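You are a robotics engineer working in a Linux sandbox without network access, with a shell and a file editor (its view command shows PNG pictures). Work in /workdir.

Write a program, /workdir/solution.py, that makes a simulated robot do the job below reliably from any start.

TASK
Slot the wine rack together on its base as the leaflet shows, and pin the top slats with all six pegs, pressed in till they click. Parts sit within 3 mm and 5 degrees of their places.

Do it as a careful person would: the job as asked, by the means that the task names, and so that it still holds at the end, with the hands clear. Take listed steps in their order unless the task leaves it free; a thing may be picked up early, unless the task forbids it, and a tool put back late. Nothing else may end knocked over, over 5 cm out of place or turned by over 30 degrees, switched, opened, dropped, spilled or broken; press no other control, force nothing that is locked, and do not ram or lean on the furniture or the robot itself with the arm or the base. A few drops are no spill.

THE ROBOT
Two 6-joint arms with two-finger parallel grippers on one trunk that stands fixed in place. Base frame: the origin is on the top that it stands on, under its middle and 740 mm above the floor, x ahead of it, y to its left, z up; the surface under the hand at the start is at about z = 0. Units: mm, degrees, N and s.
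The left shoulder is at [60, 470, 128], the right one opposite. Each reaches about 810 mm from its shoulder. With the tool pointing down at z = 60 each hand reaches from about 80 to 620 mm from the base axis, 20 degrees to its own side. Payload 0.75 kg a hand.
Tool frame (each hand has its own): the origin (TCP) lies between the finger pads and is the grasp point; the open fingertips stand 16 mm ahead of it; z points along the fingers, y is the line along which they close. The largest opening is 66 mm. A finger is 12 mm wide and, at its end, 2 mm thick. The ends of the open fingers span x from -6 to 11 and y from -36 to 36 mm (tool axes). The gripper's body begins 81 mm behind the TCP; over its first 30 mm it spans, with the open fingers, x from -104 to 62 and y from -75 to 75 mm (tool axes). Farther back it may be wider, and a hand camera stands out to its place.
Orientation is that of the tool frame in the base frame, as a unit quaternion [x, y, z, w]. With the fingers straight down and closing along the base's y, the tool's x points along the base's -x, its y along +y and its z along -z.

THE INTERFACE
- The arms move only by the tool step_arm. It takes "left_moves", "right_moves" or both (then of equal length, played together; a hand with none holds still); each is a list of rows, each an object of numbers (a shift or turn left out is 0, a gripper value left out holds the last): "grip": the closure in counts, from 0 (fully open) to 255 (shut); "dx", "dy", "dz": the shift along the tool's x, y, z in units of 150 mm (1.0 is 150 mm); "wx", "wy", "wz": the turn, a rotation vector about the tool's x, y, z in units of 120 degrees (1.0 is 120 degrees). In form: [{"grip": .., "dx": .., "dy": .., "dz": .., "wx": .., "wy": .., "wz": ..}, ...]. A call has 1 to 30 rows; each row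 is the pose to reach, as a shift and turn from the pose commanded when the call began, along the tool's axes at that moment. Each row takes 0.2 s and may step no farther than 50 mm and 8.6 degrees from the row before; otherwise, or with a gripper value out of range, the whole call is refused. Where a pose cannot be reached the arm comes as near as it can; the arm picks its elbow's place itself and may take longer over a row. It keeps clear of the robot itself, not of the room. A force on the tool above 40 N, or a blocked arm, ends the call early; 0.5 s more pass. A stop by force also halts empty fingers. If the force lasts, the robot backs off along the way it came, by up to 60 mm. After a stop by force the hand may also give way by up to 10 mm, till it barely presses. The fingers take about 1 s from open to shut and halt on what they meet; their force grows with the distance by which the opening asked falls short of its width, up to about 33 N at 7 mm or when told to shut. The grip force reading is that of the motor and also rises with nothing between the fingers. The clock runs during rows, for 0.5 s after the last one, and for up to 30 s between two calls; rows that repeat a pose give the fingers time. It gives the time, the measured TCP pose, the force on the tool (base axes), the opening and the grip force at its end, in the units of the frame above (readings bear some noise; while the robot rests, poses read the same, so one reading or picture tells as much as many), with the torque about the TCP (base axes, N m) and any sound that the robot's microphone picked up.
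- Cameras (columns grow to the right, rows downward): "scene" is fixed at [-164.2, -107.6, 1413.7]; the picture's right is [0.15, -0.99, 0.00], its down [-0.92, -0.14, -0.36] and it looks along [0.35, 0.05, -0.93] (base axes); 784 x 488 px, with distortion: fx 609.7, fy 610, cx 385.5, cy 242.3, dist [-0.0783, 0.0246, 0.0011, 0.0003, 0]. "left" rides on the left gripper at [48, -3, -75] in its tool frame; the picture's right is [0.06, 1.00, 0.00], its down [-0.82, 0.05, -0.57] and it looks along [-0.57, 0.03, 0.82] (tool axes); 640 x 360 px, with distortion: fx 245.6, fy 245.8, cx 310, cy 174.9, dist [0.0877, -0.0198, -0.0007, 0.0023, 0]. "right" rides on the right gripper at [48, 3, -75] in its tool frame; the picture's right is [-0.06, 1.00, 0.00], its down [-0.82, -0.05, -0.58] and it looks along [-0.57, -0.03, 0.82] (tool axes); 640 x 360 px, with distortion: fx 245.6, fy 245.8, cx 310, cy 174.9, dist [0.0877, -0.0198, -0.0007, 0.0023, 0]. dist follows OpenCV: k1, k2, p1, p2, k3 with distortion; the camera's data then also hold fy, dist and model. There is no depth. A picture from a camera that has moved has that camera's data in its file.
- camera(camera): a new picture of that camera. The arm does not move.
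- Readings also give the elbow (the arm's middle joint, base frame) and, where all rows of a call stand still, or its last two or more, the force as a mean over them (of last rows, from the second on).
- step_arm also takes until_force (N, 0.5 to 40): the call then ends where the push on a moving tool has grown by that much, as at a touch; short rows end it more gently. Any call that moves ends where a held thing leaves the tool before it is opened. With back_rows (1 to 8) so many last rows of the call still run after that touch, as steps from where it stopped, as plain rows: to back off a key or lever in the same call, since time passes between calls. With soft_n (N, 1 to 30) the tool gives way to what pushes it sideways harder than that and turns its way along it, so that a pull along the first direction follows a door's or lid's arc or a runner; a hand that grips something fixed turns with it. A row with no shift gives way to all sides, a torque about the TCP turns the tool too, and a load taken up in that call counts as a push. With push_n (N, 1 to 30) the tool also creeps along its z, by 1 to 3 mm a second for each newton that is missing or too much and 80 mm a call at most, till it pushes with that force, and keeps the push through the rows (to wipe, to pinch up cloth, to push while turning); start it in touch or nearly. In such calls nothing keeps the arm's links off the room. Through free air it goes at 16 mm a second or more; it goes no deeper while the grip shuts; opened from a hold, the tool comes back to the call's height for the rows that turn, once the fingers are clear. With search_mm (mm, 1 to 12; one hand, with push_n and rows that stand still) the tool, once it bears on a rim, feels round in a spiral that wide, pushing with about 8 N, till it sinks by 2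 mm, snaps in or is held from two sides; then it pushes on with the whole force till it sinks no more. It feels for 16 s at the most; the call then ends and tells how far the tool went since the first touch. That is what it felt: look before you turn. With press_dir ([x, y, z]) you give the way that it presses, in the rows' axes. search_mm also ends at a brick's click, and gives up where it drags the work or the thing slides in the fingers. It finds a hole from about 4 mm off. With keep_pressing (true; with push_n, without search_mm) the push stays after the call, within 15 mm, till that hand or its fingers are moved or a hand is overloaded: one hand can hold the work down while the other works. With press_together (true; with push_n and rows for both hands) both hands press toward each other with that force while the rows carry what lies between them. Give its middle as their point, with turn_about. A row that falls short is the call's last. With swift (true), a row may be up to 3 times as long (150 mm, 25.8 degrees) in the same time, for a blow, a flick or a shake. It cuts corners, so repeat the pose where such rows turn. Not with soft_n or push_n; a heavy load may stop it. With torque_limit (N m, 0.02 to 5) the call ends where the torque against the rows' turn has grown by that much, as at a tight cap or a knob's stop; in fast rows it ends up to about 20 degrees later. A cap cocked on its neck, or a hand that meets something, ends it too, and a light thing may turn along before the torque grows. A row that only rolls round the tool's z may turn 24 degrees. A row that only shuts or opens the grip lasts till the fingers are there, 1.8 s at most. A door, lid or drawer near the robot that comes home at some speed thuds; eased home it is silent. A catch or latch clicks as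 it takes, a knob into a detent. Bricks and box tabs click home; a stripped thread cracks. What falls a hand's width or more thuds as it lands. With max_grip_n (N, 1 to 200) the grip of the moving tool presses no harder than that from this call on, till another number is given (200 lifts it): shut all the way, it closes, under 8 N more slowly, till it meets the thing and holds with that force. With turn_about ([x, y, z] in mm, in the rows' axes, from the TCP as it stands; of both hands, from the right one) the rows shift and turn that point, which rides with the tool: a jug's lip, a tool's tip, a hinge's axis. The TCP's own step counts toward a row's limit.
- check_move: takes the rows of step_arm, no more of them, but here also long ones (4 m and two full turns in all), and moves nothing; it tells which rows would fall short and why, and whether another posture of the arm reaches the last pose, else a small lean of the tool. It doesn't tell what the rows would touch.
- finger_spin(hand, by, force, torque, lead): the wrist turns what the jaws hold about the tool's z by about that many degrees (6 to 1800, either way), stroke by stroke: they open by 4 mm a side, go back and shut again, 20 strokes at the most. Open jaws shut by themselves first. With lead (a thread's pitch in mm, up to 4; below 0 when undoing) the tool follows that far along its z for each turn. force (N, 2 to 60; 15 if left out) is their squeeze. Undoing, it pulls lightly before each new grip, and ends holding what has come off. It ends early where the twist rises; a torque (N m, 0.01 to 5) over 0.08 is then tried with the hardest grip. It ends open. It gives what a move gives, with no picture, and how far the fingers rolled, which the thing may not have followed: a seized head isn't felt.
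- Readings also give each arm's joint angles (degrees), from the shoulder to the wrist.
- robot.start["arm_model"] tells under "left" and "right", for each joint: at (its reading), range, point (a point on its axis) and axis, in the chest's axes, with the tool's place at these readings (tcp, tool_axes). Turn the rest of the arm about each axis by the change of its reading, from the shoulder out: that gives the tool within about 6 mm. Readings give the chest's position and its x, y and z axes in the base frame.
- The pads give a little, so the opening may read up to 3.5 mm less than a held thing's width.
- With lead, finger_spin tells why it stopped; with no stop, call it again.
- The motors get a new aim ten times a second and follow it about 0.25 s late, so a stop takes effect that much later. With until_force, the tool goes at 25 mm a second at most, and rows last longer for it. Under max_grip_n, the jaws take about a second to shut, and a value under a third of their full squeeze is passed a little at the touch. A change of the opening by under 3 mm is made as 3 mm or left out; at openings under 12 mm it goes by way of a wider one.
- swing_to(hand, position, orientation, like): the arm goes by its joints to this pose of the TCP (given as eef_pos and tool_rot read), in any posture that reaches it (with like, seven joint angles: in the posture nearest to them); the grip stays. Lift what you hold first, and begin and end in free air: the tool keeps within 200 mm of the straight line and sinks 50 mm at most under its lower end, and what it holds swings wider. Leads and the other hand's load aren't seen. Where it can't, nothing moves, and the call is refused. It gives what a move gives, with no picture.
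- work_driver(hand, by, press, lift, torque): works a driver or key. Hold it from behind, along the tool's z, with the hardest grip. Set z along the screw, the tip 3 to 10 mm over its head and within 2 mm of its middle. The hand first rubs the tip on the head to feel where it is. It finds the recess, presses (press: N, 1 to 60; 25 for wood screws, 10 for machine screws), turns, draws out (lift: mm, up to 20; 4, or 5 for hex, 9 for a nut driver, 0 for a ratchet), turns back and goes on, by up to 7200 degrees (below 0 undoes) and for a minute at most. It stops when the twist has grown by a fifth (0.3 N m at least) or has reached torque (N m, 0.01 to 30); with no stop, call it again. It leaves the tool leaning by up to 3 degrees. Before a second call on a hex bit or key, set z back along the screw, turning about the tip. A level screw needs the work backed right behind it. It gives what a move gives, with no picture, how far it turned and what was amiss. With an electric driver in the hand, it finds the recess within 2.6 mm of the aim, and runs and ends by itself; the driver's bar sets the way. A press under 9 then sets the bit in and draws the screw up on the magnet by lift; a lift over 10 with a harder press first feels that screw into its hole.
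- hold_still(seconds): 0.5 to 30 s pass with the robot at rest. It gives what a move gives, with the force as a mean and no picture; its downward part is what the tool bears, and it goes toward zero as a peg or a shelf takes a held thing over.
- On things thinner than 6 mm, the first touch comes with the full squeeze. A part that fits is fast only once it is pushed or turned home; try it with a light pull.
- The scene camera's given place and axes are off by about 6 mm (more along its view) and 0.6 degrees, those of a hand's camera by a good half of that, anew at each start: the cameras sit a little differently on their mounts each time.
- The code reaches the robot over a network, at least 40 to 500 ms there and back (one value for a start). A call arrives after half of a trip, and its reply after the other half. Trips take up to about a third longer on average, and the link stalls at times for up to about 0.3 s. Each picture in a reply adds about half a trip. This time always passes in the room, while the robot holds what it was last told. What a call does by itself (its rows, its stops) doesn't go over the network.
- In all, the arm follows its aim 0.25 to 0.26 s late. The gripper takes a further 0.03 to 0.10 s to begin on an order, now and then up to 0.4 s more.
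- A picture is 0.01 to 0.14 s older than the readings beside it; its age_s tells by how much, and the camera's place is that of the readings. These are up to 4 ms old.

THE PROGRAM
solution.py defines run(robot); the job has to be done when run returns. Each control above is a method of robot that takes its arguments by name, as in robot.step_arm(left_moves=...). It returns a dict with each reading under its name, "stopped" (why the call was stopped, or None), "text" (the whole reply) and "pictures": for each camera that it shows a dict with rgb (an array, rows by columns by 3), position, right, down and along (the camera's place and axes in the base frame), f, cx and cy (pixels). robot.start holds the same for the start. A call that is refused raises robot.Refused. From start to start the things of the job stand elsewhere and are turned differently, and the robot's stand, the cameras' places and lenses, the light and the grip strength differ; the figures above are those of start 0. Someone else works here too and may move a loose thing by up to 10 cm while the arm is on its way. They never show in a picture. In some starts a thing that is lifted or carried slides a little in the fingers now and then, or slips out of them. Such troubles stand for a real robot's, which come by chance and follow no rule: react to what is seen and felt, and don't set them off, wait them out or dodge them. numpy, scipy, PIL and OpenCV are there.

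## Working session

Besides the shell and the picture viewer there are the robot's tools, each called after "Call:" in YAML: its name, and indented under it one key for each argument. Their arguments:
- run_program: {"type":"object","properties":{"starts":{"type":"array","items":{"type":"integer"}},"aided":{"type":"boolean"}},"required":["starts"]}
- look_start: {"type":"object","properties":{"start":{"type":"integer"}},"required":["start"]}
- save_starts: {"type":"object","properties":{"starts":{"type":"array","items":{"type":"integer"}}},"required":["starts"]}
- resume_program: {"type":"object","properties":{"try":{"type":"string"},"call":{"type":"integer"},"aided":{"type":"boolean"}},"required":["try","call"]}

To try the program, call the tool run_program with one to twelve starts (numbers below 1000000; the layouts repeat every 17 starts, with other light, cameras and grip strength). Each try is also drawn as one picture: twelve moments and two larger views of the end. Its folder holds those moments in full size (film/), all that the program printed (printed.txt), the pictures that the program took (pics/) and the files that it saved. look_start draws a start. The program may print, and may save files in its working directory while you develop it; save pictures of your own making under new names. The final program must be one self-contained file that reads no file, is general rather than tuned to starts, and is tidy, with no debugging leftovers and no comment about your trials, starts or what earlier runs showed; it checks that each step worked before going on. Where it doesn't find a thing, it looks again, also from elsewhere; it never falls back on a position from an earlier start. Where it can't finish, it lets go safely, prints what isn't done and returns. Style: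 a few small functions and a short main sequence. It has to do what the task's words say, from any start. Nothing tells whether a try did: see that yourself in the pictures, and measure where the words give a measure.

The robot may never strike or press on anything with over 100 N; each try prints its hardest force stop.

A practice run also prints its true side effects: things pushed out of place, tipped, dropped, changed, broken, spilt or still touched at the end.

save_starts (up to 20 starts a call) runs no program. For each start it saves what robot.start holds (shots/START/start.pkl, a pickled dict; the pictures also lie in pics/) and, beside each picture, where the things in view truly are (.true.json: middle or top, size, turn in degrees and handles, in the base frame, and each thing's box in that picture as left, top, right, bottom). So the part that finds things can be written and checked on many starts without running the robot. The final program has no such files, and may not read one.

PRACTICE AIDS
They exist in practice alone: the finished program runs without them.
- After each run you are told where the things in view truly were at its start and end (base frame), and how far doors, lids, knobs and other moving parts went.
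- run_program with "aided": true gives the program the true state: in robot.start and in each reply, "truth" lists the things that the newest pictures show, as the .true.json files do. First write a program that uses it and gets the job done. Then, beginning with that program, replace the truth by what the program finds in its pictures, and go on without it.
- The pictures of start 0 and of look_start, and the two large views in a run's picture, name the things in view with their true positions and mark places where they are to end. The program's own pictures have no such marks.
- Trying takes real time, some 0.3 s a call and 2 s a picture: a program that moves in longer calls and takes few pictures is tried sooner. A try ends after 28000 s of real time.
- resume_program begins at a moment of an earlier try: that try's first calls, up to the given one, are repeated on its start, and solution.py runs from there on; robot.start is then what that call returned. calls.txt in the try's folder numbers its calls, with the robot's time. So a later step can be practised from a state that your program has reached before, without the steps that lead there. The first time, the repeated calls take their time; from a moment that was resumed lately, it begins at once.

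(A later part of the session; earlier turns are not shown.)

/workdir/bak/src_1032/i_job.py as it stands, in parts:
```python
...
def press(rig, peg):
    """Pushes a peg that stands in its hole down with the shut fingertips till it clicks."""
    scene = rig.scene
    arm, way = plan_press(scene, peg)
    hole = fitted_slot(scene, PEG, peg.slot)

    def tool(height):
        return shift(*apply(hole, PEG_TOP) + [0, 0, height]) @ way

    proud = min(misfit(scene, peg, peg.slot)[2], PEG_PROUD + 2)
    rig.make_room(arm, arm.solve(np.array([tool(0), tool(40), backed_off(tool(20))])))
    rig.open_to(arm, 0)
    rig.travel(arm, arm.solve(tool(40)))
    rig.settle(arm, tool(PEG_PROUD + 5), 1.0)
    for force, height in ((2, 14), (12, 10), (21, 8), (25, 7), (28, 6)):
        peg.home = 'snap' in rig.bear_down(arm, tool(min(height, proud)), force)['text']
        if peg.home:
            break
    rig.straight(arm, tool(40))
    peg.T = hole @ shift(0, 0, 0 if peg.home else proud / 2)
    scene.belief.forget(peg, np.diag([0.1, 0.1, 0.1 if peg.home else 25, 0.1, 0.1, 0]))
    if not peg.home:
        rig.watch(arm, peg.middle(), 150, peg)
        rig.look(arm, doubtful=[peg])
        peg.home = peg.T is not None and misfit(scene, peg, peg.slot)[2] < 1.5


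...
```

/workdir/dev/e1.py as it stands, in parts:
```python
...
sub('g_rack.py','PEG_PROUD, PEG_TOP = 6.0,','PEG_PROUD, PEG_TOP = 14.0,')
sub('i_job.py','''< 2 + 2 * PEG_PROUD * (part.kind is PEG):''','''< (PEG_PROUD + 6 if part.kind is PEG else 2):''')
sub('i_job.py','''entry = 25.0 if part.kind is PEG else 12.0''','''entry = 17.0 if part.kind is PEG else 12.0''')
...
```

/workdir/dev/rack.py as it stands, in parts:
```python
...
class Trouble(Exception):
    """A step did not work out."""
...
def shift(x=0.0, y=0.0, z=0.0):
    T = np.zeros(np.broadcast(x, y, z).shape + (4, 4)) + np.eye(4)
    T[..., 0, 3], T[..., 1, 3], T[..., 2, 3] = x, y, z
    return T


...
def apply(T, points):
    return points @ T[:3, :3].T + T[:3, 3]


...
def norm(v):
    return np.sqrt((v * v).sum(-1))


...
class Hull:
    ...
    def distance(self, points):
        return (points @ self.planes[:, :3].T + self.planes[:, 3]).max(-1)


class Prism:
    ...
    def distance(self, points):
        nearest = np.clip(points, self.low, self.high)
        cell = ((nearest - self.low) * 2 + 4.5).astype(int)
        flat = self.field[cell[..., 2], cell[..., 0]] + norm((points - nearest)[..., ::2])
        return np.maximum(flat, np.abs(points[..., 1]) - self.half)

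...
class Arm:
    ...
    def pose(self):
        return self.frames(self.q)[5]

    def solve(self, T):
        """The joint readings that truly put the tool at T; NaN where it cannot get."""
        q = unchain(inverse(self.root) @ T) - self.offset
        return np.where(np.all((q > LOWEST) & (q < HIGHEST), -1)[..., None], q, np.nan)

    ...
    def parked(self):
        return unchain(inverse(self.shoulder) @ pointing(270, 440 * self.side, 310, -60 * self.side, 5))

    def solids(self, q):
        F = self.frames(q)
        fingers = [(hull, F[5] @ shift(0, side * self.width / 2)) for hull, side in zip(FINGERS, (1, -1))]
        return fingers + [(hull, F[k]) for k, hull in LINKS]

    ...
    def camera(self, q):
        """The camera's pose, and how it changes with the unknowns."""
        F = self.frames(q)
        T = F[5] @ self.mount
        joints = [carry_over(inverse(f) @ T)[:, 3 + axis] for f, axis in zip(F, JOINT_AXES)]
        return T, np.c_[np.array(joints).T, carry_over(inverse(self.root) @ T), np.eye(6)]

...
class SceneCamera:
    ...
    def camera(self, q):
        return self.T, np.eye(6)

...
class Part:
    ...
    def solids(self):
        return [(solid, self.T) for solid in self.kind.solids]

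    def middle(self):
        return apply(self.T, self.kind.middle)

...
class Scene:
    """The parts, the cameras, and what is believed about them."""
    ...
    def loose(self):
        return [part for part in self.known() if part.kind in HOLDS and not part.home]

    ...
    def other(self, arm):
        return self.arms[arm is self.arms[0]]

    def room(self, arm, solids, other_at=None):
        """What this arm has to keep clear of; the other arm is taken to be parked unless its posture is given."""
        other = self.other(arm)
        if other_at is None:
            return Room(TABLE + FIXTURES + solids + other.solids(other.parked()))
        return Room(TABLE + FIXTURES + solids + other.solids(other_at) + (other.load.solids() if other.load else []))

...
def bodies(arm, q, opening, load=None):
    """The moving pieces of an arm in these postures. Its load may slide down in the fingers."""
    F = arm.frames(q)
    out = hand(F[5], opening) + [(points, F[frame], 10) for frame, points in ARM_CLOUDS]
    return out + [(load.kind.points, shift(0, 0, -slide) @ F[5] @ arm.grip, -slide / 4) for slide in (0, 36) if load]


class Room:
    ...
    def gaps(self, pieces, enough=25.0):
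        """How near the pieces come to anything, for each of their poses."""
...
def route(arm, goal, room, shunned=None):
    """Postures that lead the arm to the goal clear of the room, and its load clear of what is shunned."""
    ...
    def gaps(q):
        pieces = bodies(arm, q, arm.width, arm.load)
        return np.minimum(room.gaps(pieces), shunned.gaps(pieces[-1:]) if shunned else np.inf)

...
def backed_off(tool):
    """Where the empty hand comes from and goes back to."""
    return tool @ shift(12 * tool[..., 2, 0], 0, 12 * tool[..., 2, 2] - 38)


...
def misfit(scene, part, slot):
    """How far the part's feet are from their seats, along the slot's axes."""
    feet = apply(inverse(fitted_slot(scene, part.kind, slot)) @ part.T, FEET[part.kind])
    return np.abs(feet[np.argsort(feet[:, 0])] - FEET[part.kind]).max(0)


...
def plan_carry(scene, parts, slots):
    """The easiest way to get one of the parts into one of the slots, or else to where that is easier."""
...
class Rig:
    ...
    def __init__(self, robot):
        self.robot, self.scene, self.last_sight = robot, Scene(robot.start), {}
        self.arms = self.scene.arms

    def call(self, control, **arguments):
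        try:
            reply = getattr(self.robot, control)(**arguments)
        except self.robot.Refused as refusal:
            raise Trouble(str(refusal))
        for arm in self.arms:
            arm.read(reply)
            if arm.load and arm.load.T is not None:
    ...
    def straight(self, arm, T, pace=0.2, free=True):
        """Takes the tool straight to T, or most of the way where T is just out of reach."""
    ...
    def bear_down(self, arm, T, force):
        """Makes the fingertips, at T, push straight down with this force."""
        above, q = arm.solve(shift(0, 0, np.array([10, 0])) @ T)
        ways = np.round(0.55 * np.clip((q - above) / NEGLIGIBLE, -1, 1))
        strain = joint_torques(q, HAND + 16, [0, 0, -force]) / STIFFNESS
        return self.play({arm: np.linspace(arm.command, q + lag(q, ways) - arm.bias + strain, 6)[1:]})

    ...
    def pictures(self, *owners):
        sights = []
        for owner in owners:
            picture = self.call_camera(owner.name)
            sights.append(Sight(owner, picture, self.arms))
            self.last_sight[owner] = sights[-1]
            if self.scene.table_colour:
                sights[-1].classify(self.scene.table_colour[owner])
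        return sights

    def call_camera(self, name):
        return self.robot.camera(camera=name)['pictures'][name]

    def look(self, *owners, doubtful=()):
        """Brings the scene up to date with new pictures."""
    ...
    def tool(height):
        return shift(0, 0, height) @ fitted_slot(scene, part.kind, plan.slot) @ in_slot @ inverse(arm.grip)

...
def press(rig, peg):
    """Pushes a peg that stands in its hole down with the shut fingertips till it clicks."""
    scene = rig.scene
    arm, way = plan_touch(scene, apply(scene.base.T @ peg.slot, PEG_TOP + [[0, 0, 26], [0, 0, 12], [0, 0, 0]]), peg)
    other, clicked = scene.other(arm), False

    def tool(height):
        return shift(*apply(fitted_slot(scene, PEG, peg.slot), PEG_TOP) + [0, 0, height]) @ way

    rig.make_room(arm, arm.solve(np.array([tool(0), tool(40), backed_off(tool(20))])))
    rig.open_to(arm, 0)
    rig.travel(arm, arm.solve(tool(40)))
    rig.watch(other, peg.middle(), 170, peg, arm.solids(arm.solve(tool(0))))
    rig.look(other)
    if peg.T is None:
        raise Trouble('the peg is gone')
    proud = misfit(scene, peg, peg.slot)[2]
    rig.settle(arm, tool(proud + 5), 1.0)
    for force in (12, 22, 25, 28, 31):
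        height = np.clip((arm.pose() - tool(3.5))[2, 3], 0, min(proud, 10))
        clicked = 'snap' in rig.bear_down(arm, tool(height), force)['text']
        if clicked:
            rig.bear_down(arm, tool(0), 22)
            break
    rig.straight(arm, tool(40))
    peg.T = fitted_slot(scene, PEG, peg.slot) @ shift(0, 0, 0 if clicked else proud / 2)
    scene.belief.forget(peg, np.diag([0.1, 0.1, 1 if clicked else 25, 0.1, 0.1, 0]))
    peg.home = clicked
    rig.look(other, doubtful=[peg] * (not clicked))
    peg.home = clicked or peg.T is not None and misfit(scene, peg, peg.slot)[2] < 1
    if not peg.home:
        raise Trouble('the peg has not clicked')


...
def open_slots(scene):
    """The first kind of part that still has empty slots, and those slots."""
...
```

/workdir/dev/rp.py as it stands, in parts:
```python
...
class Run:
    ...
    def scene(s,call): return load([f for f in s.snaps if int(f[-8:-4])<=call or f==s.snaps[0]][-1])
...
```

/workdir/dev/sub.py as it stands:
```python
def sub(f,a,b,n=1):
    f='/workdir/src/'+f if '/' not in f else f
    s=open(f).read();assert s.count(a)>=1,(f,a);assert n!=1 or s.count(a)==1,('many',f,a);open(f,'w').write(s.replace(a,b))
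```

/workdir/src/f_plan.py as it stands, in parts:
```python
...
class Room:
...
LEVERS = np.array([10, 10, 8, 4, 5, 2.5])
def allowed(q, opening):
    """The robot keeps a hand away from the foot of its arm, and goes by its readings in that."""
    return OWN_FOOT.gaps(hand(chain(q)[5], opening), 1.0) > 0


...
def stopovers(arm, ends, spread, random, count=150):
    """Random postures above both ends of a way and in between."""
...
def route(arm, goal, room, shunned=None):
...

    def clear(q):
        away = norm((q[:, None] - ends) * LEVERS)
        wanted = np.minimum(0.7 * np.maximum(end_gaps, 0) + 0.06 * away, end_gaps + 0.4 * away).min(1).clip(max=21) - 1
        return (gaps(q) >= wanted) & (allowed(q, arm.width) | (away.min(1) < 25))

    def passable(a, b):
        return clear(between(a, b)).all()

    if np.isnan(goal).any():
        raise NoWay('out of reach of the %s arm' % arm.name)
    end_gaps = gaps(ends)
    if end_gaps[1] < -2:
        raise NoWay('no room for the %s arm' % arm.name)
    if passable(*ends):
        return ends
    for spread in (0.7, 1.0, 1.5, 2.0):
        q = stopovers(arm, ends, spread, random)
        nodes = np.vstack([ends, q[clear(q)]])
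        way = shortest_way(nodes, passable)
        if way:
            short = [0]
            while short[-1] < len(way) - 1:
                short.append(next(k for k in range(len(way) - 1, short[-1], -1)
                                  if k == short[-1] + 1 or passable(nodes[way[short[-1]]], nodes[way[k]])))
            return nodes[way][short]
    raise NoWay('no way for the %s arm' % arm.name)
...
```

```bash
cd /workdir; cat dev/hooks.py; cat dev/footer.py; cat build.py; cat dev/lg.sh; cat dev/rp.py; cat dev/rt.py
```

```text
"""Development logging round the real program."""
import os,sys,time,pickle,json,traceback,copyreg
import numpy as np,cv2
np.set_printoptions(precision=1,suppress=True,linewidth=200)
def install(G):
    cfg=json.load(open('/workdir/dev/cfg.json'))
    st=dict(calls=0,clock=0,looks=0,rig=None);f=[None];data=[]
    def log(*a):
        if f[0] is None: f[0]=open('log.txt','a')
        print('[%d %.0fs]'%(st['calls'],st['clock']),*a,file=f[0],flush=True)
    G['log']=log;G['ST']=st
    Rig,Scene=G['Rig'],G['Scene'];inverse,untwist,agreement,apply=G['inverse'],G['untwist'],G['agreement'],G['apply']
    def name(p): return '%s%d'%(p.kind.name[0],st['rig'].scene.parts.index(p))
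    def wrap(owner,key,before=None,after=None):
        d=owner if isinstance(owner,dict) else None
        orig=d[key] if d else getattr(owner,key)
        def w(*a,**k):
            m=before(*a,**k) if before else None
            r=orig(*a,**k)
            if after: after(r,m,*a,**k)
            return r
        if d: d[key]=w
        else: setattr(owner,key,w)
    class Proxy:
        def __init__(s,robot): s.r=robot;s.start=robot.start;s.Refused=robot.Refused
        def __getattr__(s,n):
            def w(**k):
                try: r=getattr(s.r,n)(**k)
                except s.Refused as e: log('REFUSED',n,e);raise
                st['calls']+=1
                if 'clock' in r: st['clock']=r['clock']
                if r.get('stopped'): log('STOP',r['stopped'],r['text'][:400])
                extra=[l for l in r.get('text','').split('\n') if any(w in l.lower() for w in ('click','thud','sound','short','crack','heard','left the'))]
                if extra: log('TEXT',extra)
                if r.get('truth'): st['truth']=r['truth']
                return r
            return w
    def after_call(r,m,rig,control,**k):
        data.append(dict(n=st['calls'],control=control,moved=[a for a in k if 'moves' in a],arms=[dict(q=a.q,c=a.command,strain=a.ways,bias=a.bias,w=a.width,load=a.load and a.load.kind.name,F=r[a.name+'_force'],M=r[a.name+'_torque']) for a in rig.arms]))
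    wrap(Rig,'call',None,after_call)
    def after_straight(r,m,rig,arm,T,pace=.2,free=True):
        P=arm.pose();log('  straight',arm.name[0],'d',T[:3,3]-m[:3,3],'err',P[:3,3]-T[:3,3],untwist(inverse(T)@P)[3:],'F',np.array(r[arm.name+'_force']),'' if free else 'CONTACT')
    wrap(Rig,'straight',lambda rig,arm,*a,**k:arm.pose(),after_straight)
    wrap(Rig,'travel',None,lambda r,m,rig,arm,q:log('  travel',arm.name[0],arm.pose()[:3,3],'err',arm.pose()[:3,3]-arm.frames(q)[5][:3,3]))
    wrap(Rig,'open_to',None,lambda r,m,rig,arm,w:log('  grip',arm.name[0],w,'->',arm.width))
    def draw(s,traces):
        im=np.clip(s.image,0,255).astype(np.uint8)[...,::-1];im=cv2.resize(im,None,fx=2,fy=2,interpolation=cv2.INTER_CUBIC)
        for t in traces:
            if t.sight is s and t.part.T is not None:
                t.place();e,c=t.match(1)
                for u,a,b in zip(t.at,e,c): cv2.circle(im,tuple(np.round(u*2+.5).astype(int)),1,(0,255,0) if abs(a)<1 and b>.15 else (255,0,0),-1)
        return im
    def before_look(rig,*o,**k): return {p:p.T for p in rig.scene.known()},[a.grip for a in rig.arms]
    def after_look(tr,m,rig,*o,**k):
        S=rig.scene;out=[]
        for p,T in m[0].items():
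            sh,am=agreement(tr,[p])
            if p.T is None: out.append('%s LOST(%.2f/%d)'%(name(p),sh,am));continue
            d=p.middle()-apply(T,p.kind.middle)
            if np.abs(d).max()>.8 or (sh<.5 and am>25) or any(a.load is p for a in rig.arms): out.append('%s %s %.2f/%d'%(name(p),d,sh,am))
        for a,g in zip(rig.arms,m[1]):
            if a.load and a.load.T is not None: out.append('inhand %s'%untwist(a.grip@st['plan'].tool))
        p=st.get('plan')
        if p and p.slot is not None and p.part.T is not None:
            ft=apply(inverse(G['fitted_slot'](S,p.part.kind,p.slot))@p.part.T,G['FEET'][p.part.kind]);ft=ft[np.argsort(ft[:,0])]-G['FEET'][p.part.kind]
            if np.abs(ft).max()<50: out.append('feet %s'%ft.ravel())
        sights=list(dict.fromkeys(t.sight for t in tr))
        log('  look',' '.join('%s:%.2f'%(s.owner.name[0],agreement([t for t in tr if t.sight is s])[0]) for s in sights),'|',' ; '.join(out))
        os.makedirs('ov',exist_ok=True)
        if cfg.get('overlays',True):
            for s in sights: cv2.imwrite('ov/%04d_%s.jpg'%(st['calls'],s.owner.name),draw(s,tr),[cv2.IMWRITE_JPEG_QUALITY,85])
    wrap(Rig,'look',before_look,after_look)
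    wrap(Rig,'watch',None,lambda r,m,rig,arm,*a,**k:log('  watch',arm.name[0],arm.pose()[:3,3],'NONE' if r is None else ''))
    wrap(Scene,'chase',lambda S,p,s:log('  chase',name(p)))
    wrap(Scene,'find',lambda S,s:[p for p in S.parts if p.T is None],lambda r,m,S,s:log('find',' '.join('%s%s'%(name(p),'?' if p.T is None else p.middle()[:2].round().astype(int)) for p in m)))
    KINDS={k.name:k for k in G.values() if isinstance(k,G['Kind'])};SLOTS=[T for _,s in G['STAGES'] for T in s]
    def snapshot(rig):
        S=rig.scene;os.makedirs('snap',exist_ok=True)
        plain=lambda o:{k:v for k,v in vars(o).items() if isinstance(v,(np.ndarray,float,int,bool,str,type(None)))}
        pickle.dump(dict(parts=[dict(plain(p),seen=p.last_seen and p.last_seen.T,kind=p.kind.name,slot=None if p.slot is None else [k for k,T in enumerate(SLOTS) if T is p.slot][0]) for p in S.parts],
            arms=[plain(a) for a in S.arms],overview=S.overview.T,P=S.belief.P,colours=[S.table_colour[o] for o in (*S.arms,S.overview)],start=st['start']),open('snap/%04d.pkl'%st['calls'],'wb'))
    def reload(path,robot):
        d=pickle.load(open(path,'rb'));st['start']=robot.start=d['start'];rig=Rig(robot);S=rig.scene
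        for p,v in zip(S.parts,d['parts']): vars(p).update(v,kind=KINDS[v['kind']],slot=None if v['slot'] is None else SLOTS[v['slot']])
        for k in cfg.get('lost',[]): S.parts[k].seen=G['shift'](300,0,200)
        for p in S.parts:
            if getattr(p,'seen',None) is not None: p.last_seen=G['Part'](p.kind);p.last_seen.T=p.seen
        for a,v in zip(S.arms,d['arms']): vars(a).update(v)
        S.overview.T,S.belief.P=d['overview'],d['P'];S.table_colour=dict(zip((*S.arms,S.overview),d['colours']));st['calls']=int(path[-8:-4])
        return rig
    G['reload_snapshot']=reload
    def before_carry(rig,p):
        st['plan']=p;snapshot(rig)
        log('CARRY',p.arm.name,name(p.part),p.part.middle(),'->',apply(p.goal,p.part.kind.middle),'relay' if p.slot is None else 'slot','cost %.1f'%p.cost,'lean %.0f/%.0f'%tuple(np.degrees(np.arccos(-(T@p.tool)[2,2])) for T in (p.part.T,p.goal)),'at',p.tool[:3,3],'cpu %.0f'%time.process_time())
        if cfg.get('stop_at')==p.part.kind.name and p.slot is not None: raise KeyboardInterrupt
    def after_carry(r,m,rig,p):
        st['plan']=None;st['n']=st.get('n',0)+1
        if st['n']>=cfg.get('carries',999): snapshot(rig);raise KeyboardInterrupt
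    wrap(G,'carry_out',before_carry,after_carry)
    wrap(G,'press',lambda rig,p:(snapshot(rig),log('PRESS',name(p))),lambda r,m,rig,p:log('  pressed',p.home))
    wrap(Rig,'bear_down',None,lambda r,m,rig,arm,T,F:log('  bear',arm.name[0],F,'err',arm.pose()[:3,3]-T[:3,3],'F',np.array(r[arm.name+'_force']),'lean %.0f'%np.degrees(np.arccos(-T[2,2]))))
    if cfg.get('presspics'): wrap(Rig,'bear_down',None,lambda r,m,rig,arm,T,F:(rig.scene.belief.loosen([p for p in rig.scene.rack() if p.kind.name=='peg' and not p.home],[1,1,4,0,0,0],T*0+np.eye(4)),rig.look(rig.scene.other(arm))))
    def after_attempt(r,m,rig,*a):
        if len(rig.scene.known())<len(rig.scene.parts):
            snapshot(rig);log('MISSING',[name(p) for p in rig.scene.parts if p.T is None]);st['miss']=st.get('miss',0)+1
            if st['miss']>=cfg.get('misses',3): raise KeyboardInterrupt
    wrap(G,'find_missing',None,after_attempt)
    wrap(G,'inspect',None,lambda r,m,rig:log('INSPECT',' '.join('%s%s'%(name(p),G['misfit'](rig.scene,p,p.slot)) for p in rig.scene.rack()[1:])))
    wrap(G,'recover',lambda rig:log('RECOVER'))
    wrap(Rig,'wiggle',None,lambda r,m,rig,arm,T:log('  wiggle err',arm.pose()[:3,3]-T[:3,3]))
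    def before_bring(rig,arm,tool):
        todo=st.setdefault('drops',list(cfg.get('drop',[])))
        rnd=np.random.default_rng(int(abs(arm.q[0]*1000)))
        if arm.load.kind.name in todo and st['plan'] and st['plan'].slot is not None and not arm.load.failed_holds and rnd.random()<cfg.get('dropp',1):
            todo.remove(arm.load.kind.name)
            S=rig.scene;way=G['route'](arm,arm.solve(G['shift'](0,0,30 if arm.load.kind.name=='peg' else 55)@tool),S.room(arm,S.solids(),S.other(arm).q),G['Room']([(G['OVER_RACK'],S.base.T)]) if arm.load.kind.name=='peg' else None)
            way=np.vstack([G['between'](a,b) for a,b in zip(way,way[1:])]);way=way[:2+int(rnd.uniform(*cfg.get('dropat',(0,.6)))*len(way))]
            rig.glide({arm:way[1:]});log('DROP at',arm.load.middle());w=arm.width
            rig.open_to(arm,min(w+12,66));rig.open_to(arm,0);G['check_hold'](arm)
    wrap(G,'bring',before_bring)
    wrap(G,'plan_push',None,lambda r,m,S,p:(snapshot(st['rig']),log('PUSH',name(p),p.middle(),r[0].name,r[1][:3,3],r[2][:3,3],'->',apply(r[3],p.kind.middle))))
    def prn(*a,**k): log('PRINT',*a);print('[%d]'%st['calls'],*[str(x)[:110] for x in a])
    G['print']=prn
    main=G['run']
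    def run(robot):
        robot=Proxy(robot)
        if cfg.get('resume'):
            rig=reload(cfg['resume'],robot);G['Rig']=lambda r:rig;st['rig']=rig
            G['survey']=lambda rig:rig.pictures(*rig.arms)
        else:
            st['start']={k:v for k,v in robot.start.items() if k!='pictures'};st['start']['pictures']={c:{k:v for k,v in p.items() if k!='rgb'} for c,p in robot.start['pictures'].items()}
            wrap(Rig,'__init__',lambda rig,r:st.update(rig=rig))
        try:
            if cfg.get('script'): exec(open(cfg['script']).read(),dict(G,rig=st['rig'],robot=robot,snapshot=snapshot))
            else: main(robot)
        except KeyboardInterrupt: pass
        except Exception: log(traceback.format_exc());print(traceback.format_exc()[-500:])
        finally:
            pickle.dump(data,open('data.pkl','wb'));print('calls',st['calls'],'clock',st['clock'],'cpu %.0f'%time.process_time())
            if st['rig'] and st['rig'].scene.table_colour:
                S=st['rig'].scene;print('home',' '.join(name(p) for p in S.parts if p.home))
    return run


import sys; sys.path.insert(0,'/workdir/dev')
import hooks
run=hooks.install(globals())
import glob,sys
src=''.join(open(f).read() for f in sorted(glob.glob('/workdir/src/[a-y]_*.py'))).rstrip()+'\n'
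open('/workdir/dev/rack.py','w').write(src)
if len(sys.argv)>1:
    extra=''.join(open(f).read() for f in sys.argv[1:] if f!='final')
    open('/workdir/solution.py','w').write(src+extra)
#!/bin/sh
# lg.sh run from to : log lines by call number
awk -v a=$2 -v b=$3 '{n=substr($1,2)+0} n>=a && n<=b' /workdir/runs/$1/log.txt | grep -v "  grip\|  watch [lr] \[[^]]*\] $" | sed 's/  */ /g; s/\[ /[/g' | cut -c1-${4:-230}
import os;os.environ['OMP_NUM_THREADS']=os.environ['OPENBLAS_NUM_THREADS']='1'
from snap import *
import time
np.set_printoptions(precision=1,suppress=True,linewidth=200)
class Run:
    def __init__(s,name):
        s.dir='/workdir/runs/'+name
        cams=[int(l.split()[0]) for l in open(s.dir+'/calls.txt') if l.split()[-1]=='camera']
        files=sorted((f for f in glob.glob(s.dir+'/pics/*.png') if '/000_' not in f),key=lambda f:int(f.split('/')[-1].split('_')[0]))
        s.pics=dict(zip(cams[-len(files):],files));s.data=pickle.load(open(s.dir+'/data.pkl','rb'));s.snaps=sorted(glob.glob(s.dir+'/snap/*.pkl'))
    def scene(s,call): return load([f for f in s.snaps if int(f[-8:-4])<=call or f==s.snaps[0]][-1])
    def pose(s,S,call):
        r=[r for r in s.data if r['n']<=call]
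        if r:
            for a,v in zip(S.arms,r[-1]['arms']): a.q,a.width=v['q'],v['w']
    def sights(s,S,a,b):
        own={o.name:o for o in (*S.arms,S.overview)};out=[]
        for n,f in s.pics.items():
            if a<=n<=b:
                s.pose(S,n);out.append(Sight(own[f[:-4].split('_')[-1]],pic(f),S.arms));out[-1].n=n
                if S.table_colour: out[-1].classify(S.table_colour[out[-1].owner])
        return out
    def survey(s):
        S=Scene(pickle.load(open(s.snaps[0],'rb'))['start']);sights=s.sights(S,1,39);S.learn_colours(sights);return S,sights
def draw(s,traces,k=2):
    im=np.clip(s.image,0,255).astype(np.uint8)[...,::-1];im=cv2.resize(im,None,fx=k,fy=k,interpolation=cv2.INTER_CUBIC)
    for t in traces:
        if t.sight is s and t.part.T is not None:
            t.place();e,c=t.match(1)
            for u,a,b in zip(t.at,e,c): cv2.circle(im,tuple(np.round(u*k+(k-1)/2).astype(int)),1,(0,255,0) if abs(a)<1 and b>.15 else (255,0,0),-1)
    return im
def crops(sights,point,traces=(),r=30,k=4,cols=6,classes=True):
    ims=[]
    for s in sights:
        u=s.project(np.array(point,float))
        if s.shows(u) and apply(inverse(s.T),np.array(point,float))[2]>20:
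            def cut(im,k): return cv2.getRectSubPix(im,(2*r*k,2*r*k),tuple(u*k))
            a=cut(draw(s,traces,k),k);cv2.putText(a,'%s %s'%(s.owner.name,getattr(s,'n','')),(3,12),0,.45,(0,255,255))
            if classes: a=np.vstack([a,cut(cv2.resize(np.uint8(s.classes[...,::-1]*255),None,fx=k,fy=k),k)[r*k//2:-r*k//2]])
            ims.append(a)
    while len(ims)%cols: ims.append(ims[0]*0)
    cv2.imwrite('/tmp/p.png',np.vstack([np.hstack(ims[i:i+cols]) for i in range(0,len(ims),cols)]))
def name(S,p): return '%s%d'%(p.kind.name[0],S.parts.index(p))
from rp import *
import rack
def test(run,call):
    r=Run(run);S=r.scene(call);kind,slots=open_slots(S)
    for a in S.arms: a.q=a.parked();a.load=None
    for n in range(4):
        p=plan_carry(S,[p for p in S.loose() if p.kind is kind],slots);a=p.arm;a.width=p.opening
        goal=a.solve(backed_off(p.part.T@p.tool));room=S.room(a,S.solids());t=time.process_time()
        try: w=len(route(a,goal,room))
        except NoWay: w=None
        up=a.solve(shift(0,0,np.arange(0,301,30.))@backed_off(p.part.T@p.tool));ok=~np.isnan(up).any(1)
        print(a.name,goal,a.q,w,'%.1fs'%(time.process_time()-t),room.gaps(bodies(a,up[ok],a.width)),(p.part.T@p.tool)[:3,2].round(2).tolist())
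        p.part.failed_holds.append((a,p.tool))
if __name__=='__main__': test('027_start6',810)
```

```bash
cd /workdir; dev/lg.sh 027_start0 150 185 230
```

```text
[150 288s] look r:0.63 l:0.73 | n3 [0.1 -0. -0.6] 0.44/210 ; inhand [-0. 1.3 6.1 -0.5 -2.3 -0.3] ; feet [0.6 -1.4 15.8 0.6 -0.6 15.7]
[151 291s] straight r d [0.6 -0.5 -3.7] err [-0.8 0.7 1. ] [-0.3 0.1 -0.3] F [-0.3 -0.1 1.5] 
[152 292s] straight r d [0.8 -0.7 -1. ] err [-0.9 0.7 0.7] [-0. 0.1 -0.3] F [-4.8 -4.2 -0.3] 
[153 294s] straight r d [0.9 -0.7 -0.7] err [-0.8 0.8 0.7] [-0. 0.1 -0.1] F [3.2 4.7 3. ] 
[154 295s] straight r d [0.8 -0.8 -0.7] err [-0.7 0.9 -1.1] [-0.2 -0.1 -0. ] F [0.8 3.4 0.9] 
[155 297s] straight r d [0.7 -0.9 1.1] err [-0.4 0.8 1. ] [0.2 0.3 -0.1] F [-5.5 -3.1 -2.8] 
[156 299s] straight r d [0.4 -0.8 -14.5] err [0.2 0.5 7.7] [-0.9 -0.5 0. ] F [1. 3.3 17.6] CONTACT
[158 299s] chase r9
[158 299s] look r:0.62 l:0.57 | n3 [0.7 -1.2 -2. ] 0.89/201 ; r6 [0.6 0.1 -0. ] 0.37/208 ; r9 LOST(0.12/275) ; inhand [0.3 0.5 8.1 0.7 -4.5 -0.1] ; feet [-1.8 1.4 7.2 -1.9 0.4 1.6]
[159 305s] wiggle err [-0.4 0. -0.2]
[160 306s] straight r d [0.4 -0. -2.4] err [-0.6 -0.4 2. ] [0. -0.1 0.2] F [2. 2.6 13.3] CONTACT
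[162 306s] look r:0.62 l:0.75 | n3 [0.2 -0.3 -0.4] 0.85/205 ; inhand [-0.1 0.5 8.6 1.5 -4.3 0. ] ; feet [0.2 1.5 -0.1 0.2 1.2 0.2]
[164 311s] straight r d [2.9 -0.5 49.9] err [-0. -1.3 0.4] [-0. -0. 0.5] F [-4.9 -6.2 -2.5] 
[166 311s] look r:0.71 l:0.76 | feet [0.2 1.8 -0.1 0.2 1.4 0.3]
[168 320s] travel l [270.4 444.7 309.6] err [0.4 -0.9 -1.1]
[169 324s] travel r [268. -441.2 311.2] err [-0.1 0.3 0.5]
[172 324s] find r9[414 11]
[172 324s] CARRY left r8 [278.8 294.9 28.1] -> [413.7 11.1 47.9] slot cost 2.8 lean 10/10 at [-3.2 -0. 25.4] cpu 28
[174 333s] travel l [280.7 284.4 76.8] err [-0.4 -1. 1.9]
[176 333s] look l:0.92 s:0.81 | 
[177 337s] straight l d [-1.1 6.9 -50.7] err [0.9 -0.2 0.3] [0.1 -0.2 0.1] F [0.6 -0.8 2.1] CONTACT
[179 341s] straight l d [0. 0. 55.] err [-0.1 1.5 -2.3] [0.1 0.5 -0.3] F [-0.7 -0.7 -5. ] 
[179 341s] PRINT Trying again, as no room for the left arm
[179 341s] RECOVER
[181 343s] travel l [280.5 293.3 127.9] err [-0.3 0.2 -2.1]
[183 347s] travel l [297.7 273.8 81.4] err [-0. -0.1 0.9]
```

```bash
cd /workdir; cat dev/presses.py; for r in 027_start6 027_start1; do echo $r; grep -n "PRESS\|bear\|pressed\|snap\|PRINT" runs/$r/log.txt | sed 's/  */ /g; s/\[ /[/g' | cut -d: -f2- | cut -c1-150 | tail -62; done
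```

```text
import glob,re,sys
for f in sorted(sum((glob.glob('/workdir/runs/%s_*/log.txt'%b) for b in sys.argv[1:]),[])):
    out='';snap=''
    for l in open(f):
        if 'PRESS' in l: out+='\n'+f.split('/')[3][-2:]+' '+l.split()[0][1:]+' '
        if 'snap' in l: snap='*'
        m=re.search(r'bear (.) (\d+) err \[([^\]]*)\] F \[([^\]]*)\] lean (\d+)',l)
        if m:
            e=m[3].split();out+='%s%s:(%s,%s,%s)F%.0f '%(snap,m[2],*e,float(m[4].split()[2]));snap='';lean=m[5]
        if 'pressed' in l or 'not clicked' in l: out+=' L'+lean+(' FAIL' if 'not' in l else '')
    print(out,end='')
027_start6
[549 952s] pressed True
[580 1012s] PRESS p16
[590 1040s] bear r 12 err [-1.2 -2.6 -0.6] F [3.3 6.2 12.8] lean 30
[591 1042s] bear r 22 err [-2.6 -4.2 2. ] F [1.3 2.1 18. ] lean 30
[592 1043s] bear r 25 err [-3. -4.1 0.4] F [2.2 6.9 18.5] lean 30
[593 1045s] TEXT ['heard: snap']
[593 1045s] bear r 28 err [-3.1 -5.2 -1.4] F [2.2 7.2 20.4] lean 30
[594 1047s] bear r 22 err [-3.1 -4.8 -0.5] F [4.3 6.6 19.4] lean 30
[596 1049s] pressed True
[626 1103s] PRESS p15
[637 1130s] bear l 12 err [-1.1 3.3 -0.1] F [2.1 -4.3 11.6] lean 20
[638 1131s] bear l 22 err [-1.6 4.2 0.7] F [2.8 -4. 20.1] lean 20
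[639 1133s] TEXT ['heard: snap']
[639 1133s] bear l 25 err [-1.7 5.2 -3.4] F [1.6 -3.1 16.9] lean 20
[640 1135s] bear l 22 err [-1.4 4.1 -0.3] F [1.7 -5.8 20.4] lean 20
[642 1137s] pressed True
[687 1217s] PRESS p18
[698 1240s] bear l 12 err [0.5 3.4 -0. ] F [4.5 -3.9 10.6] lean 40
[699 1242s] bear l 22 err [-1.5 5.1 1.4] F [3.2 -3.9 19.5] lean 40
[700 1243s] bear l 25 err [-1.6 5.3 2.7] F [4.1 -4. 23. ] lean 40
[701 1245s] bear l 28 err [-1.8 5.3 3. ] F [2.8 -2.6 24.4] lean 40
[702 1247s] bear l 31 err [-3.2 5.8 -1.9] F [5.1 -5.7 23.7] lean 40
[703 1249s] TEXT ['heard: snap']
[704 1249s] PRINT Trying again, as the peg has not clicked
[712 1261s] PRESS p18
[720 1280s] bear l 12 err [-2.2 0.8 -0.2] F [5.2 -7.5 11.7] lean 40
[721 1281s] bear l 22 err [-3. 2.4 0. ] F [6.9 -8.3 19.4] lean 40
[722 1283s] bear l 25 err [-3.1 2.9 -0.1] F [3.4 -5.6 20.1] lean 40
[723 1285s] bear l 28 err [-2.7 3.1 -0.2] F [2.7 -3.4 23.8] lean 40
[724 1286s] bear l 31 err [-2.8 3.2 -0.3] F [7.9 -9.2 30. ] lean 40
[726 1289s] PRINT Trying again, as the peg has not clicked
[735 1304s] PRESS p18
[743 1323s] bear l 12 err [-0.7 1.8 -0.9] F [5.3 -6.6 11.9] lean 40
[744 1324s] bear l 22 err [-1.9 3.1 -0. ] F [3.7 -4.9 17. ] lean 40
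[745 1326s] bear l 25 err [-2.3 3.5 -0.2] F [5.9 -5.8 20.7] lean 40
[746 1328s] bear l 28 err [-2.2 3.6 -0.2] F [6.7 -6.9 23.3] lean 40
[747 1330s] bear l 31 err [-2.5 3.8 -0.6] F [3.1 -4. 23.9] lean 40
[749 1332s] PRINT Trying again, as the peg has not clicked
[758 1347s] PRESS p18
[765 1363s] bear l 12 err [-1.7 1.7 -0.9] F [5.8 -7.5 11.2] lean 40
[766 1364s] bear l 22 err [-2.7 2.6 -0.1] F [7.4 -8.7 19.6] lean 40
[767 1366s] bear l 25 err [-2.5 2.9 -0.2] F [5.1 -6.1 20. ] lean 40
[768 1368s] bear l 28 err [-2.8 3.3 -0.5] F [5. -7.2 22.5] lean 40
[769 1370s] bear l 31 err [-2.9 3.3 -0.6] F [8.8 -10.4 29. ] lean 40
[771 1372s] PRINT Trying again, as the peg has not clicked
[779 1384s] PRESS p18
[787 1401s] bear l 12 err [-0.9 1.9 -0.9] F [4.4 -6.1 11.7] lean 40
[788 1403s] bear l 22 err [-1.9 2.6 -0.3] F [7.6 -8.9 19.8] lean 40
[789 1404s] bear l 25 err [-1.9 3.4 -0.2] F [5.8 -6.7 19.7] lean 40
[790 1406s] bear l 28 err [-2.2 3.7 -0.4] F [3.7 -4.2 19.9] lean 40
[791 1408s] bear l 31 err [-2.2 3.8 -0.5] F [5.7 -5.7 26. ] lean 40
[793 1410s] pressed True
[812 1453s] PRINT Trying again, as no way for the left arm
[817 1458s] PRINT Trying again, as no way for the left arm
[823 1465s] PRINT Trying again, as no way for the right arm
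[828 1470s] PRINT Trying again, as no way for the left arm
[833 1475s] PRINT Trying again, as no way for the left arm
[838 1481s] PRINT Trying again, as no way for the right arm
[843 1486s] PRINT Trying again, as no way for the left arm
[848 1492s] PRINT Trying again, as no way for the left arm
[853 1497s] PRINT Trying again, as no way for the right arm
[866 1520s] PRINT Not in place: peg
027_start1
[200 396s] PRINT Trying again, as the notched board is not in the hand
[359 704s] PRINT Trying again, as something has been moved
[408 798s] PRINT Trying again, as the slat is not in the hand
[609 1258s] PRESS p19
[618 1285s] bear l 12 err [-2. 0.7 0.4] F [4. -4.2 11.8] lean 10
[619 1286s] bear l 22 err [-3. 2. 1.4] F [5.9 -4.1 21.1] lean 10
[620 1288s] bear l 25 err [-3.2 2.7 -1. ] F [6.8 -2.8 19.1] lean 10
[621 1290s] TEXT ['heard: snap']
[621 1290s] bear l 28 err [-2.2 2.7 0.4] F [7.6 -3.1 25. ] lean 10
[622 1292s] bear l 22 err [-2.2 2.7 0.7] F [5.3 -3.4 19.7] lean 10
[624 1294s] pressed True
[654 1357s] PRESS p16
[663 1383s] bear l 12 err [-1.4 1.1 0.4] F [3.6 -3.1 12.2] lean 10
[664 1385s] bear l 22 err [-2.9 2.8 -0.5] F [5.2 -2.4 17.9] lean 10
[665 1387s] TEXT ['heard: snap']
[665 1387s] bear l 25 err [-2.6 2.8 -1.5] F [6.7 -4. 22. ] lean 10
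[666 1389s] bear l 22 err [-2.6 2.8 1.2] F [6.5 -4.1 24.2] lean 10
[668 1391s] pressed True
[680 1418s] PRINT Trying again, as the peg is not in the hand
[723 1490s] PRESS p15
[730 1506s] bear l 12 err [-0.8 2.2 -0.1] F [3.6 -6.4 12. ] lean 20
[731 1508s] bear l 22 err [-1.4 3.7 0.9] F [3.3 -5.8 20.9] lean 20
[732 1509s] TEXT ['heard: snap']
[732 1509s] bear l 25 err [-1.3 3.9 -3.3] F [3.7 -5.2 19.9] lean 20
[733 1511s] bear l 22 err [-1.6 3.6 0.4] F [3.7 -4.9 19.6] lean 20
[735 1514s] pressed True
[764 1567s] PRESS p17
[775 1598s] bear l 12 err [-0.3 2. -0.7] F [4.3 -4.7 11.3] lean 30
[776 1600s] bear l 22 err [-1.8 4.4 1.5] F [3.9 -3.9 19.5] lean 30
[777 1602s] bear l 25 err [-1.7 6. -2.4] F [4.3 -3.1 17.5] lean 30
[778 1604s] TEXT ['heard: snap']
[778 1604s] bear l 28 err [-1.4 4.7 0. ] F [5.7 -5.8 25.4] lean 30
[779 1606s] bear l 22 err [-1.4 4.6 0.1] F [4. -3.9 19.8] lean 30
[781 1608s] pressed True
[788 1626s] PRINT Trying again, as something has been moved
[831 1700s] PRESS p14
[841 1729s] bear l 12 err [-0.9 1.8 -1.3] F [4.8 -4.6 10.8] lean 40
[842 1731s] bear l 22 err [-2.6 4.4 1.3] F [4. -4.4 21.9] lean 40
[843 1733s] bear l 25 err [-2.8 5.5 0.4] F [3.8 -4.3 18.1] lean 40
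[844 1735s] TEXT ['heard: snap']
[844 1735s] bear l 28 err [-2.5 5.1 -0.4] F [5.7 -6.2 26.1] lean 40
[845 1737s] bear l 22 err [-2.6 5.1 -0.3] F [3.8 -3.5 18.9] lean 40
[847 1739s] pressed True
[876 1794s] PRESS p18
[887 1822s] bear l 12 err [-1.1 2.2 -0.1] F [2.4 -1. 10.7] lean 10
[888 1824s] bear l 22 err [-2.2 3.3 -2.6] F [4.3 -2.6 15.6] lean 10
[889 1826s] TEXT ['heard: snap']
[889 1826s] bear l 25 err [-2. 2.9 -0.2] F [3.6 -3.2 27.3] lean 10
[890 1827s] bear l 22 err [-2.4 2.8 0.1] F [4.1 -2.1 23. ] lean 10
[892 1830s] pressed True
[904 1849s] PRINT The rack is built and pinned.
```

```bash
cd /workdir; ./e <<'E'
from sub import sub
sub('h_robot.py', """        self.robot, self.scene, self.last_sight = robot, Scene(robot.start), {}
        self.arms = self.scene.arms

    def call(self, control, **arguments):
        try:
            reply = getattr(self.robot, control)(**arguments)
        except self.robot.Refused as refusal:
            raise Trouble(str(refusal))
        for arm in self.arms:
""", """        self.robot, self.scene, self.last_sight, self.clicks = robot, Scene(robot.start), {}, 0
        self.arms = self.scene.arms

    def ask(self, control, **arguments):
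        try:
            reply = getattr(self.robot, control)(**arguments)
        except self.robot.Refused as refusal:
            raise Trouble(str(refusal))
        self.clicks += 'snap' in reply['text']
        return reply

    def call(self, control, **arguments):
        reply = self.ask(control, **arguments)
        for arm in self.arms:
""")
sub('h_robot.py', """            picture = self.call_camera(owner.name)
""", """            picture = self.ask('camera', camera=owner.name)['pictures'][owner.name]
""")
sub('h_robot.py', """    def call_camera(self, name):
        return self.robot.camera(camera=name)['pictures'][name]

""", "")
sub('i_job.py', """    other, clicked = scene.other(arm), False
""", """    other, clicks, drift = scene.other(arm), rig.clicks, np.zeros(3)
""")
sub('i_job.py', """        clicked = 'snap' in rig.bear_down(arm, tool(height), force)['text']
        if clicked:
            rig.bear_down(arm, tool(0), 22)
            break
    rig.straight(arm, tool(40))
""", """        drift += [0.5, 0.5, 0] * (arm.pose() - tool(0))[:3, 3]
        rig.bear_down(arm, shift(*-drift) @ tool(height), force)
        if rig.clicks > clicks:
            rig.bear_down(arm, shift(*-drift) @ tool(0), 22)
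            break
    rig.straight(arm, tool(40))
    clicked = rig.clicks > clicks
""")
sub('i_job.py', "misfit(scene, peg, peg.slot)[2] < 1\n", "misfit(scene, peg, peg.slot)[2] < 1.5\n")
E
grep -rn "call_camera" dev/*.py src | grep -v "dev/rack.py"; cd dev; cat snap.py; cat > rt.py <<'E'
from rp import *
import rack
def why(a,q,room):
    out=[]
    for i,pc in enumerate(bodies(a,q[None],a.width,a.load)):
        for k in range(len(room.solids)):
            A=room.into[k]@pc[1][0];d=room.solids[k].distance(apply(A,pc[0])).min()-pc[2]
            out.append((round(float(d),1),i,k))
    return sorted(out)[:2]
def test(run,call):
    r=Run(run);S=r.scene(call);kind,slots=open_slots(S)
    for a in S.arms: a.q=a.parked();a.load=None
    for n in range(3):
        p=plan_carry(S,[p for p in S.loose() if p.kind is kind],slots);a=p.arm;a.width=p.opening
        goal=a.solve(backed_off(p.part.T@p.tool));room=S.room(a,S.solids());t=time.process_time()
        try: w=len(route(a,goal,room))
        except NoWay: w=None
        up=a.solve(shift(0,0,np.arange(0,301,30.))@backed_off(p.part.T@p.tool));ok=~np.isnan(up).any(1)
        print(a.name,p.part.middle(),goal,a.q,w,'%.1fs'%(time.process_time()-t),room.gaps(bodies(a,up[ok],a.width)),(p.part.T@p.tool)[:3,2].round(2).tolist())
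        print('   ',[why(a,q,room) for q in up[ok][::2]])
        p.part.failed_holds.append((a,p.tool))
    print(S.base.T)
if __name__=='__main__': test(sys.argv[1],int(sys.argv[2]))
E
python3 rt.py 027_start6 810
```

```text
import pickle,sys,numpy as np
import rack
from rack import *
np.set_printoptions(precision=2,suppress=True,linewidth=200)
KINDS={k.name:k for k in vars(rack).values() if isinstance(k,Kind)};SLOTS=[T for _,s in STAGES for T in s]
def load(path):
    d=pickle.load(open(path,'rb'));S=Scene(d['start'])
    for p,v in zip(S.parts,d['parts']): vars(p).update(v,kind=KINDS[v['kind']],slot=None if v['slot'] is None else SLOTS[v['slot']])
    for a,v in zip(S.arms,d['arms']): vars(a).update(v)
    S.overview.T,S.belief.P=d['overview'],d['P'];S.table_colour=dict(zip((*S.arms,S.overview),d['colours']))
    return S
import json,glob,os
from PIL import Image
def pic(path):
    d=json.load(open(path[:-4]+'.json'));d['rgb']=np.array(Image.open(path).convert('RGB'));return d
def hull_lines(h):
    H=ConvexHull(h.corners);out=set()
    for i,(s,nb) in enumerate(zip(H.simplices,H.neighbors)):
        for k in range(3):
            if H.equations[i,:3]@H.equations[nb[k],:3]<.999: out.add(tuple(sorted(np.delete(s,k))))
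    return [h.corners[list(e)] for e in out]
left [136.2 -50.2   6.5] [-78.4  20.8  95.3  -8.8  44.5  16.3] [ -4.2 -27.5 100.6  -4.3 104.   54.6] None 2.7s [10.  10.1  3.3 -0.6  4.9 10.4 10.4 10.4 10.4 10.4] [-0.01, -0.34, -0.94]
    [[(10.0, 3, 16), (10.4, 3, 4)], [(3.3, 3, 24), (9.2, 3, 25)], [(4.9, 3, 24), (8.1, 3, 25)], [(10.4, 3, 4), (38.5, 9, 4)], [(10.4, 3, 4), (38.9, 6, 5)]]
right [136.2 -50.2   6.5] [81.6 38.8 64.8 -3.7 96.5 -5.6] [  4.2 -27.5 100.6   4.3 104.  -54.6] None 2.4s [ 6.8  8.1  2.3 -2.9  2.5] [-0.01, -0.34, -0.94]
    [[(6.8, 3, 22), (9.1, 3, 16)], [(2.3, 3, 24), (9.2, 3, 16)], [(2.5, 3, 25), (7.1, 3, 24)]]
left [136.2 -50.2   6.5] [ -78.2   20.    97.1   -9.    43.6 -163.3] [ -4.2 -27.5 100.6  -4.3 104.   54.6] None 2.2s [ 6.8  8.1  2.3 -2.9  2.5 10.7 10.7 10.7 10.7 10.7 10.7] [-0.01, -0.34, -0.94]
    [[(6.8, 3, 22), (9.1, 3, 16)], [(2.3, 3, 24), (9.2, 3, 16)], [(2.5, 3, 25), (7.1, 3, 24)], [(10.7, 3, 4), (38.6, 9, 4)], [(10.7, 3, 4), (39.3, 9, 4)], [(10.7, 3, 4), (36.5, 8, 4)]]
[[  1.   -0.1   0.  343.9]
 [  0.1   1.    0.   11.2]
 [ -0.   -0.    1.   -0. ]
 [  0.    0.    0.    1. ]]
```

```bash
cd /workdir; ./e <<'E'
from sub import sub
sub('f_plan.py', """    def clear(q):
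        away = norm((q[:, None] - ends) * LEVERS)
        wanted = np.minimum(0.7 * np.maximum(end_gaps, 0) + 0.06 * away, end_gaps + 0.4 * away).min(1).clip(max=21) - 1
        return (gaps(q) >= wanted) & (allowed(q, arm.width) | (away.min(1) < 25))
""", """    def clear(q):
        away = norm((q[:, None] - ends) * LEVERS)
        wanted = np.minimum(0.7 * np.maximum(end_gaps, 0) + 0.06 * away, end_gaps + 0.4 * away).min(1) - 1
        return (gaps(q) >= np.minimum(wanted, margin)) & (allowed(q, arm.width) | (away.min(1) < 25))
""")
sub('f_plan.py', """    if passable(*ends):
        return ends
    for spread in (0.7, 1.0, 1.5, 2.0):
        q = stopovers(arm, ends, spread, random)
""", """    for spread, margin in ((0.7, 20), (1.0, 20), (1.5, 14), (1.5, 9), (2.0, 6), (2.5, 4)):
        if passable(*ends):
            return ends
        q = stopovers(arm, ends, spread, random)
""")
E
cd dev; python3 rt.py 027_start6 810 | grep -v "^    "; dev/lg.sh 027_start4 262 300 200 2>/dev/null; ./lg.sh 027_start4 262 300 200
```

```text
left [136.2 -50.2   6.5] [-78.4  20.8  95.3  -8.8  44.5  16.3] [ -4.2 -27.5 100.6  -4.3 104.   54.6] None 4.5s [10.  10.1  3.3 -0.6  4.9 10.4 10.4 10.4 10.4 10.4] [-0.01, -0.34, -0.94]
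right [136.2 -50.2   6.5] [81.6 38.8 64.8 -3.7 96.5 -5.6] [  4.2 -27.5 100.6   4.3 104.  -54.6] None 4.5s [ 6.8  8.1  2.3 -2.9  2.5] [-0.01, -0.34, -0.94]
left [136.2 -50.2   6.5] [ -78.2   20.    97.1   -9.    43.6 -163.3] [ -4.2 -27.5 100.6  -4.3 104.   54.6] None 4.4s [ 6.8  8.1  2.3 -2.9  2.5 10.7 10.7 10.7 10.7 10.7 10.7] [-0.01, -0.34, -0.94]
[[  1.   -0.1   0.  343.9]
 [  0.1   1.    0.   11.2]
 [ -0.   -0.    1.   -0. ]
 [  0.    0.    0.    1. ]]
[267 406s] find n2?
[268 412s] travel l [274.2 436.4 312.5] err [1.2 1. 0.4]
[269 416s] travel r [268.2 -442.4 309.3] err [-1.3 0.8 -1.7]
[274 422s] find n2[336 81]
[274 422s] CARRY left n2 [336.3 80.6 83.6] -> [503.2 311.2 38. ] relay cost 8.2 lean 90/20 at [-33. -0. 47.1] cpu 45
[275 430s] travel r [268.1 -443. 311.9] err [-1.4 0.2 1. ]
[276 431s] PRINT Trying again, as no way for the left arm
[276 431s] RECOVER
[278 436s] travel l [271.1 434.1 311.4] err [-1.9 -1.3 -0.5]
[282 437s] look s:0.75 l:0.79 r:0.80 | r9 [-0.1 0. 0. ] 0.46/97
[282 437s] CARRY left n2 [336.3 80.6 83.6] -> [509.6 312.6 38. ] relay cost 9.1 lean 90/10 at [-3.2 -0. 46.6] cpu 48
[282 437s] PRINT Trying again, as no way for the left arm
[282 437s] RECOVER
[287 441s] look s:0.74 l:0.79 r:0.80 | r9 [-0.1 -0. 0. ] 0.43/96 ; p18 [0. -0. 0.] 0.49/39
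[287 441s] CARRY left n2 [336.2 80.6 83.6] -> [508.4 296.6 38. ] relay cost 9.7 lean 90/20 at [-33. -0. 47.1] cpu 50
[287 441s] PRINT Trying again, as no way for the left arm
[287 441s] RECOVER
[292 445s] look s:0.75 l:0.78 r:0.80 | r9 [-0. -0. 0.] 0.43/96
[292 445s] CARRY left n2 [336.2 80.6 83.6] -> [512.6 241.2 38. ] relay cost 10.0 lean 90/20 at [-1.3 -0. 69.8] cpu 52
[295 453s] travel l [354.8 147.1 83. ] err [1.9 0.1 -0.5]
[297 453s] look l:0.70 s:0.73 | 
[298 455s] straight l d [-3.8 -38.4 1.2] err [-0.1 -0.1 0.1] [-0.1 0.1 -0.4] F [-3.8 2. 2.5] CONTACT
[300 458s] straight l d [0. 0. 55.] err [0.7 -0.2 -0.7] [0. -0.1 0.1] F [2.1 -2.1 -5. ] 
```

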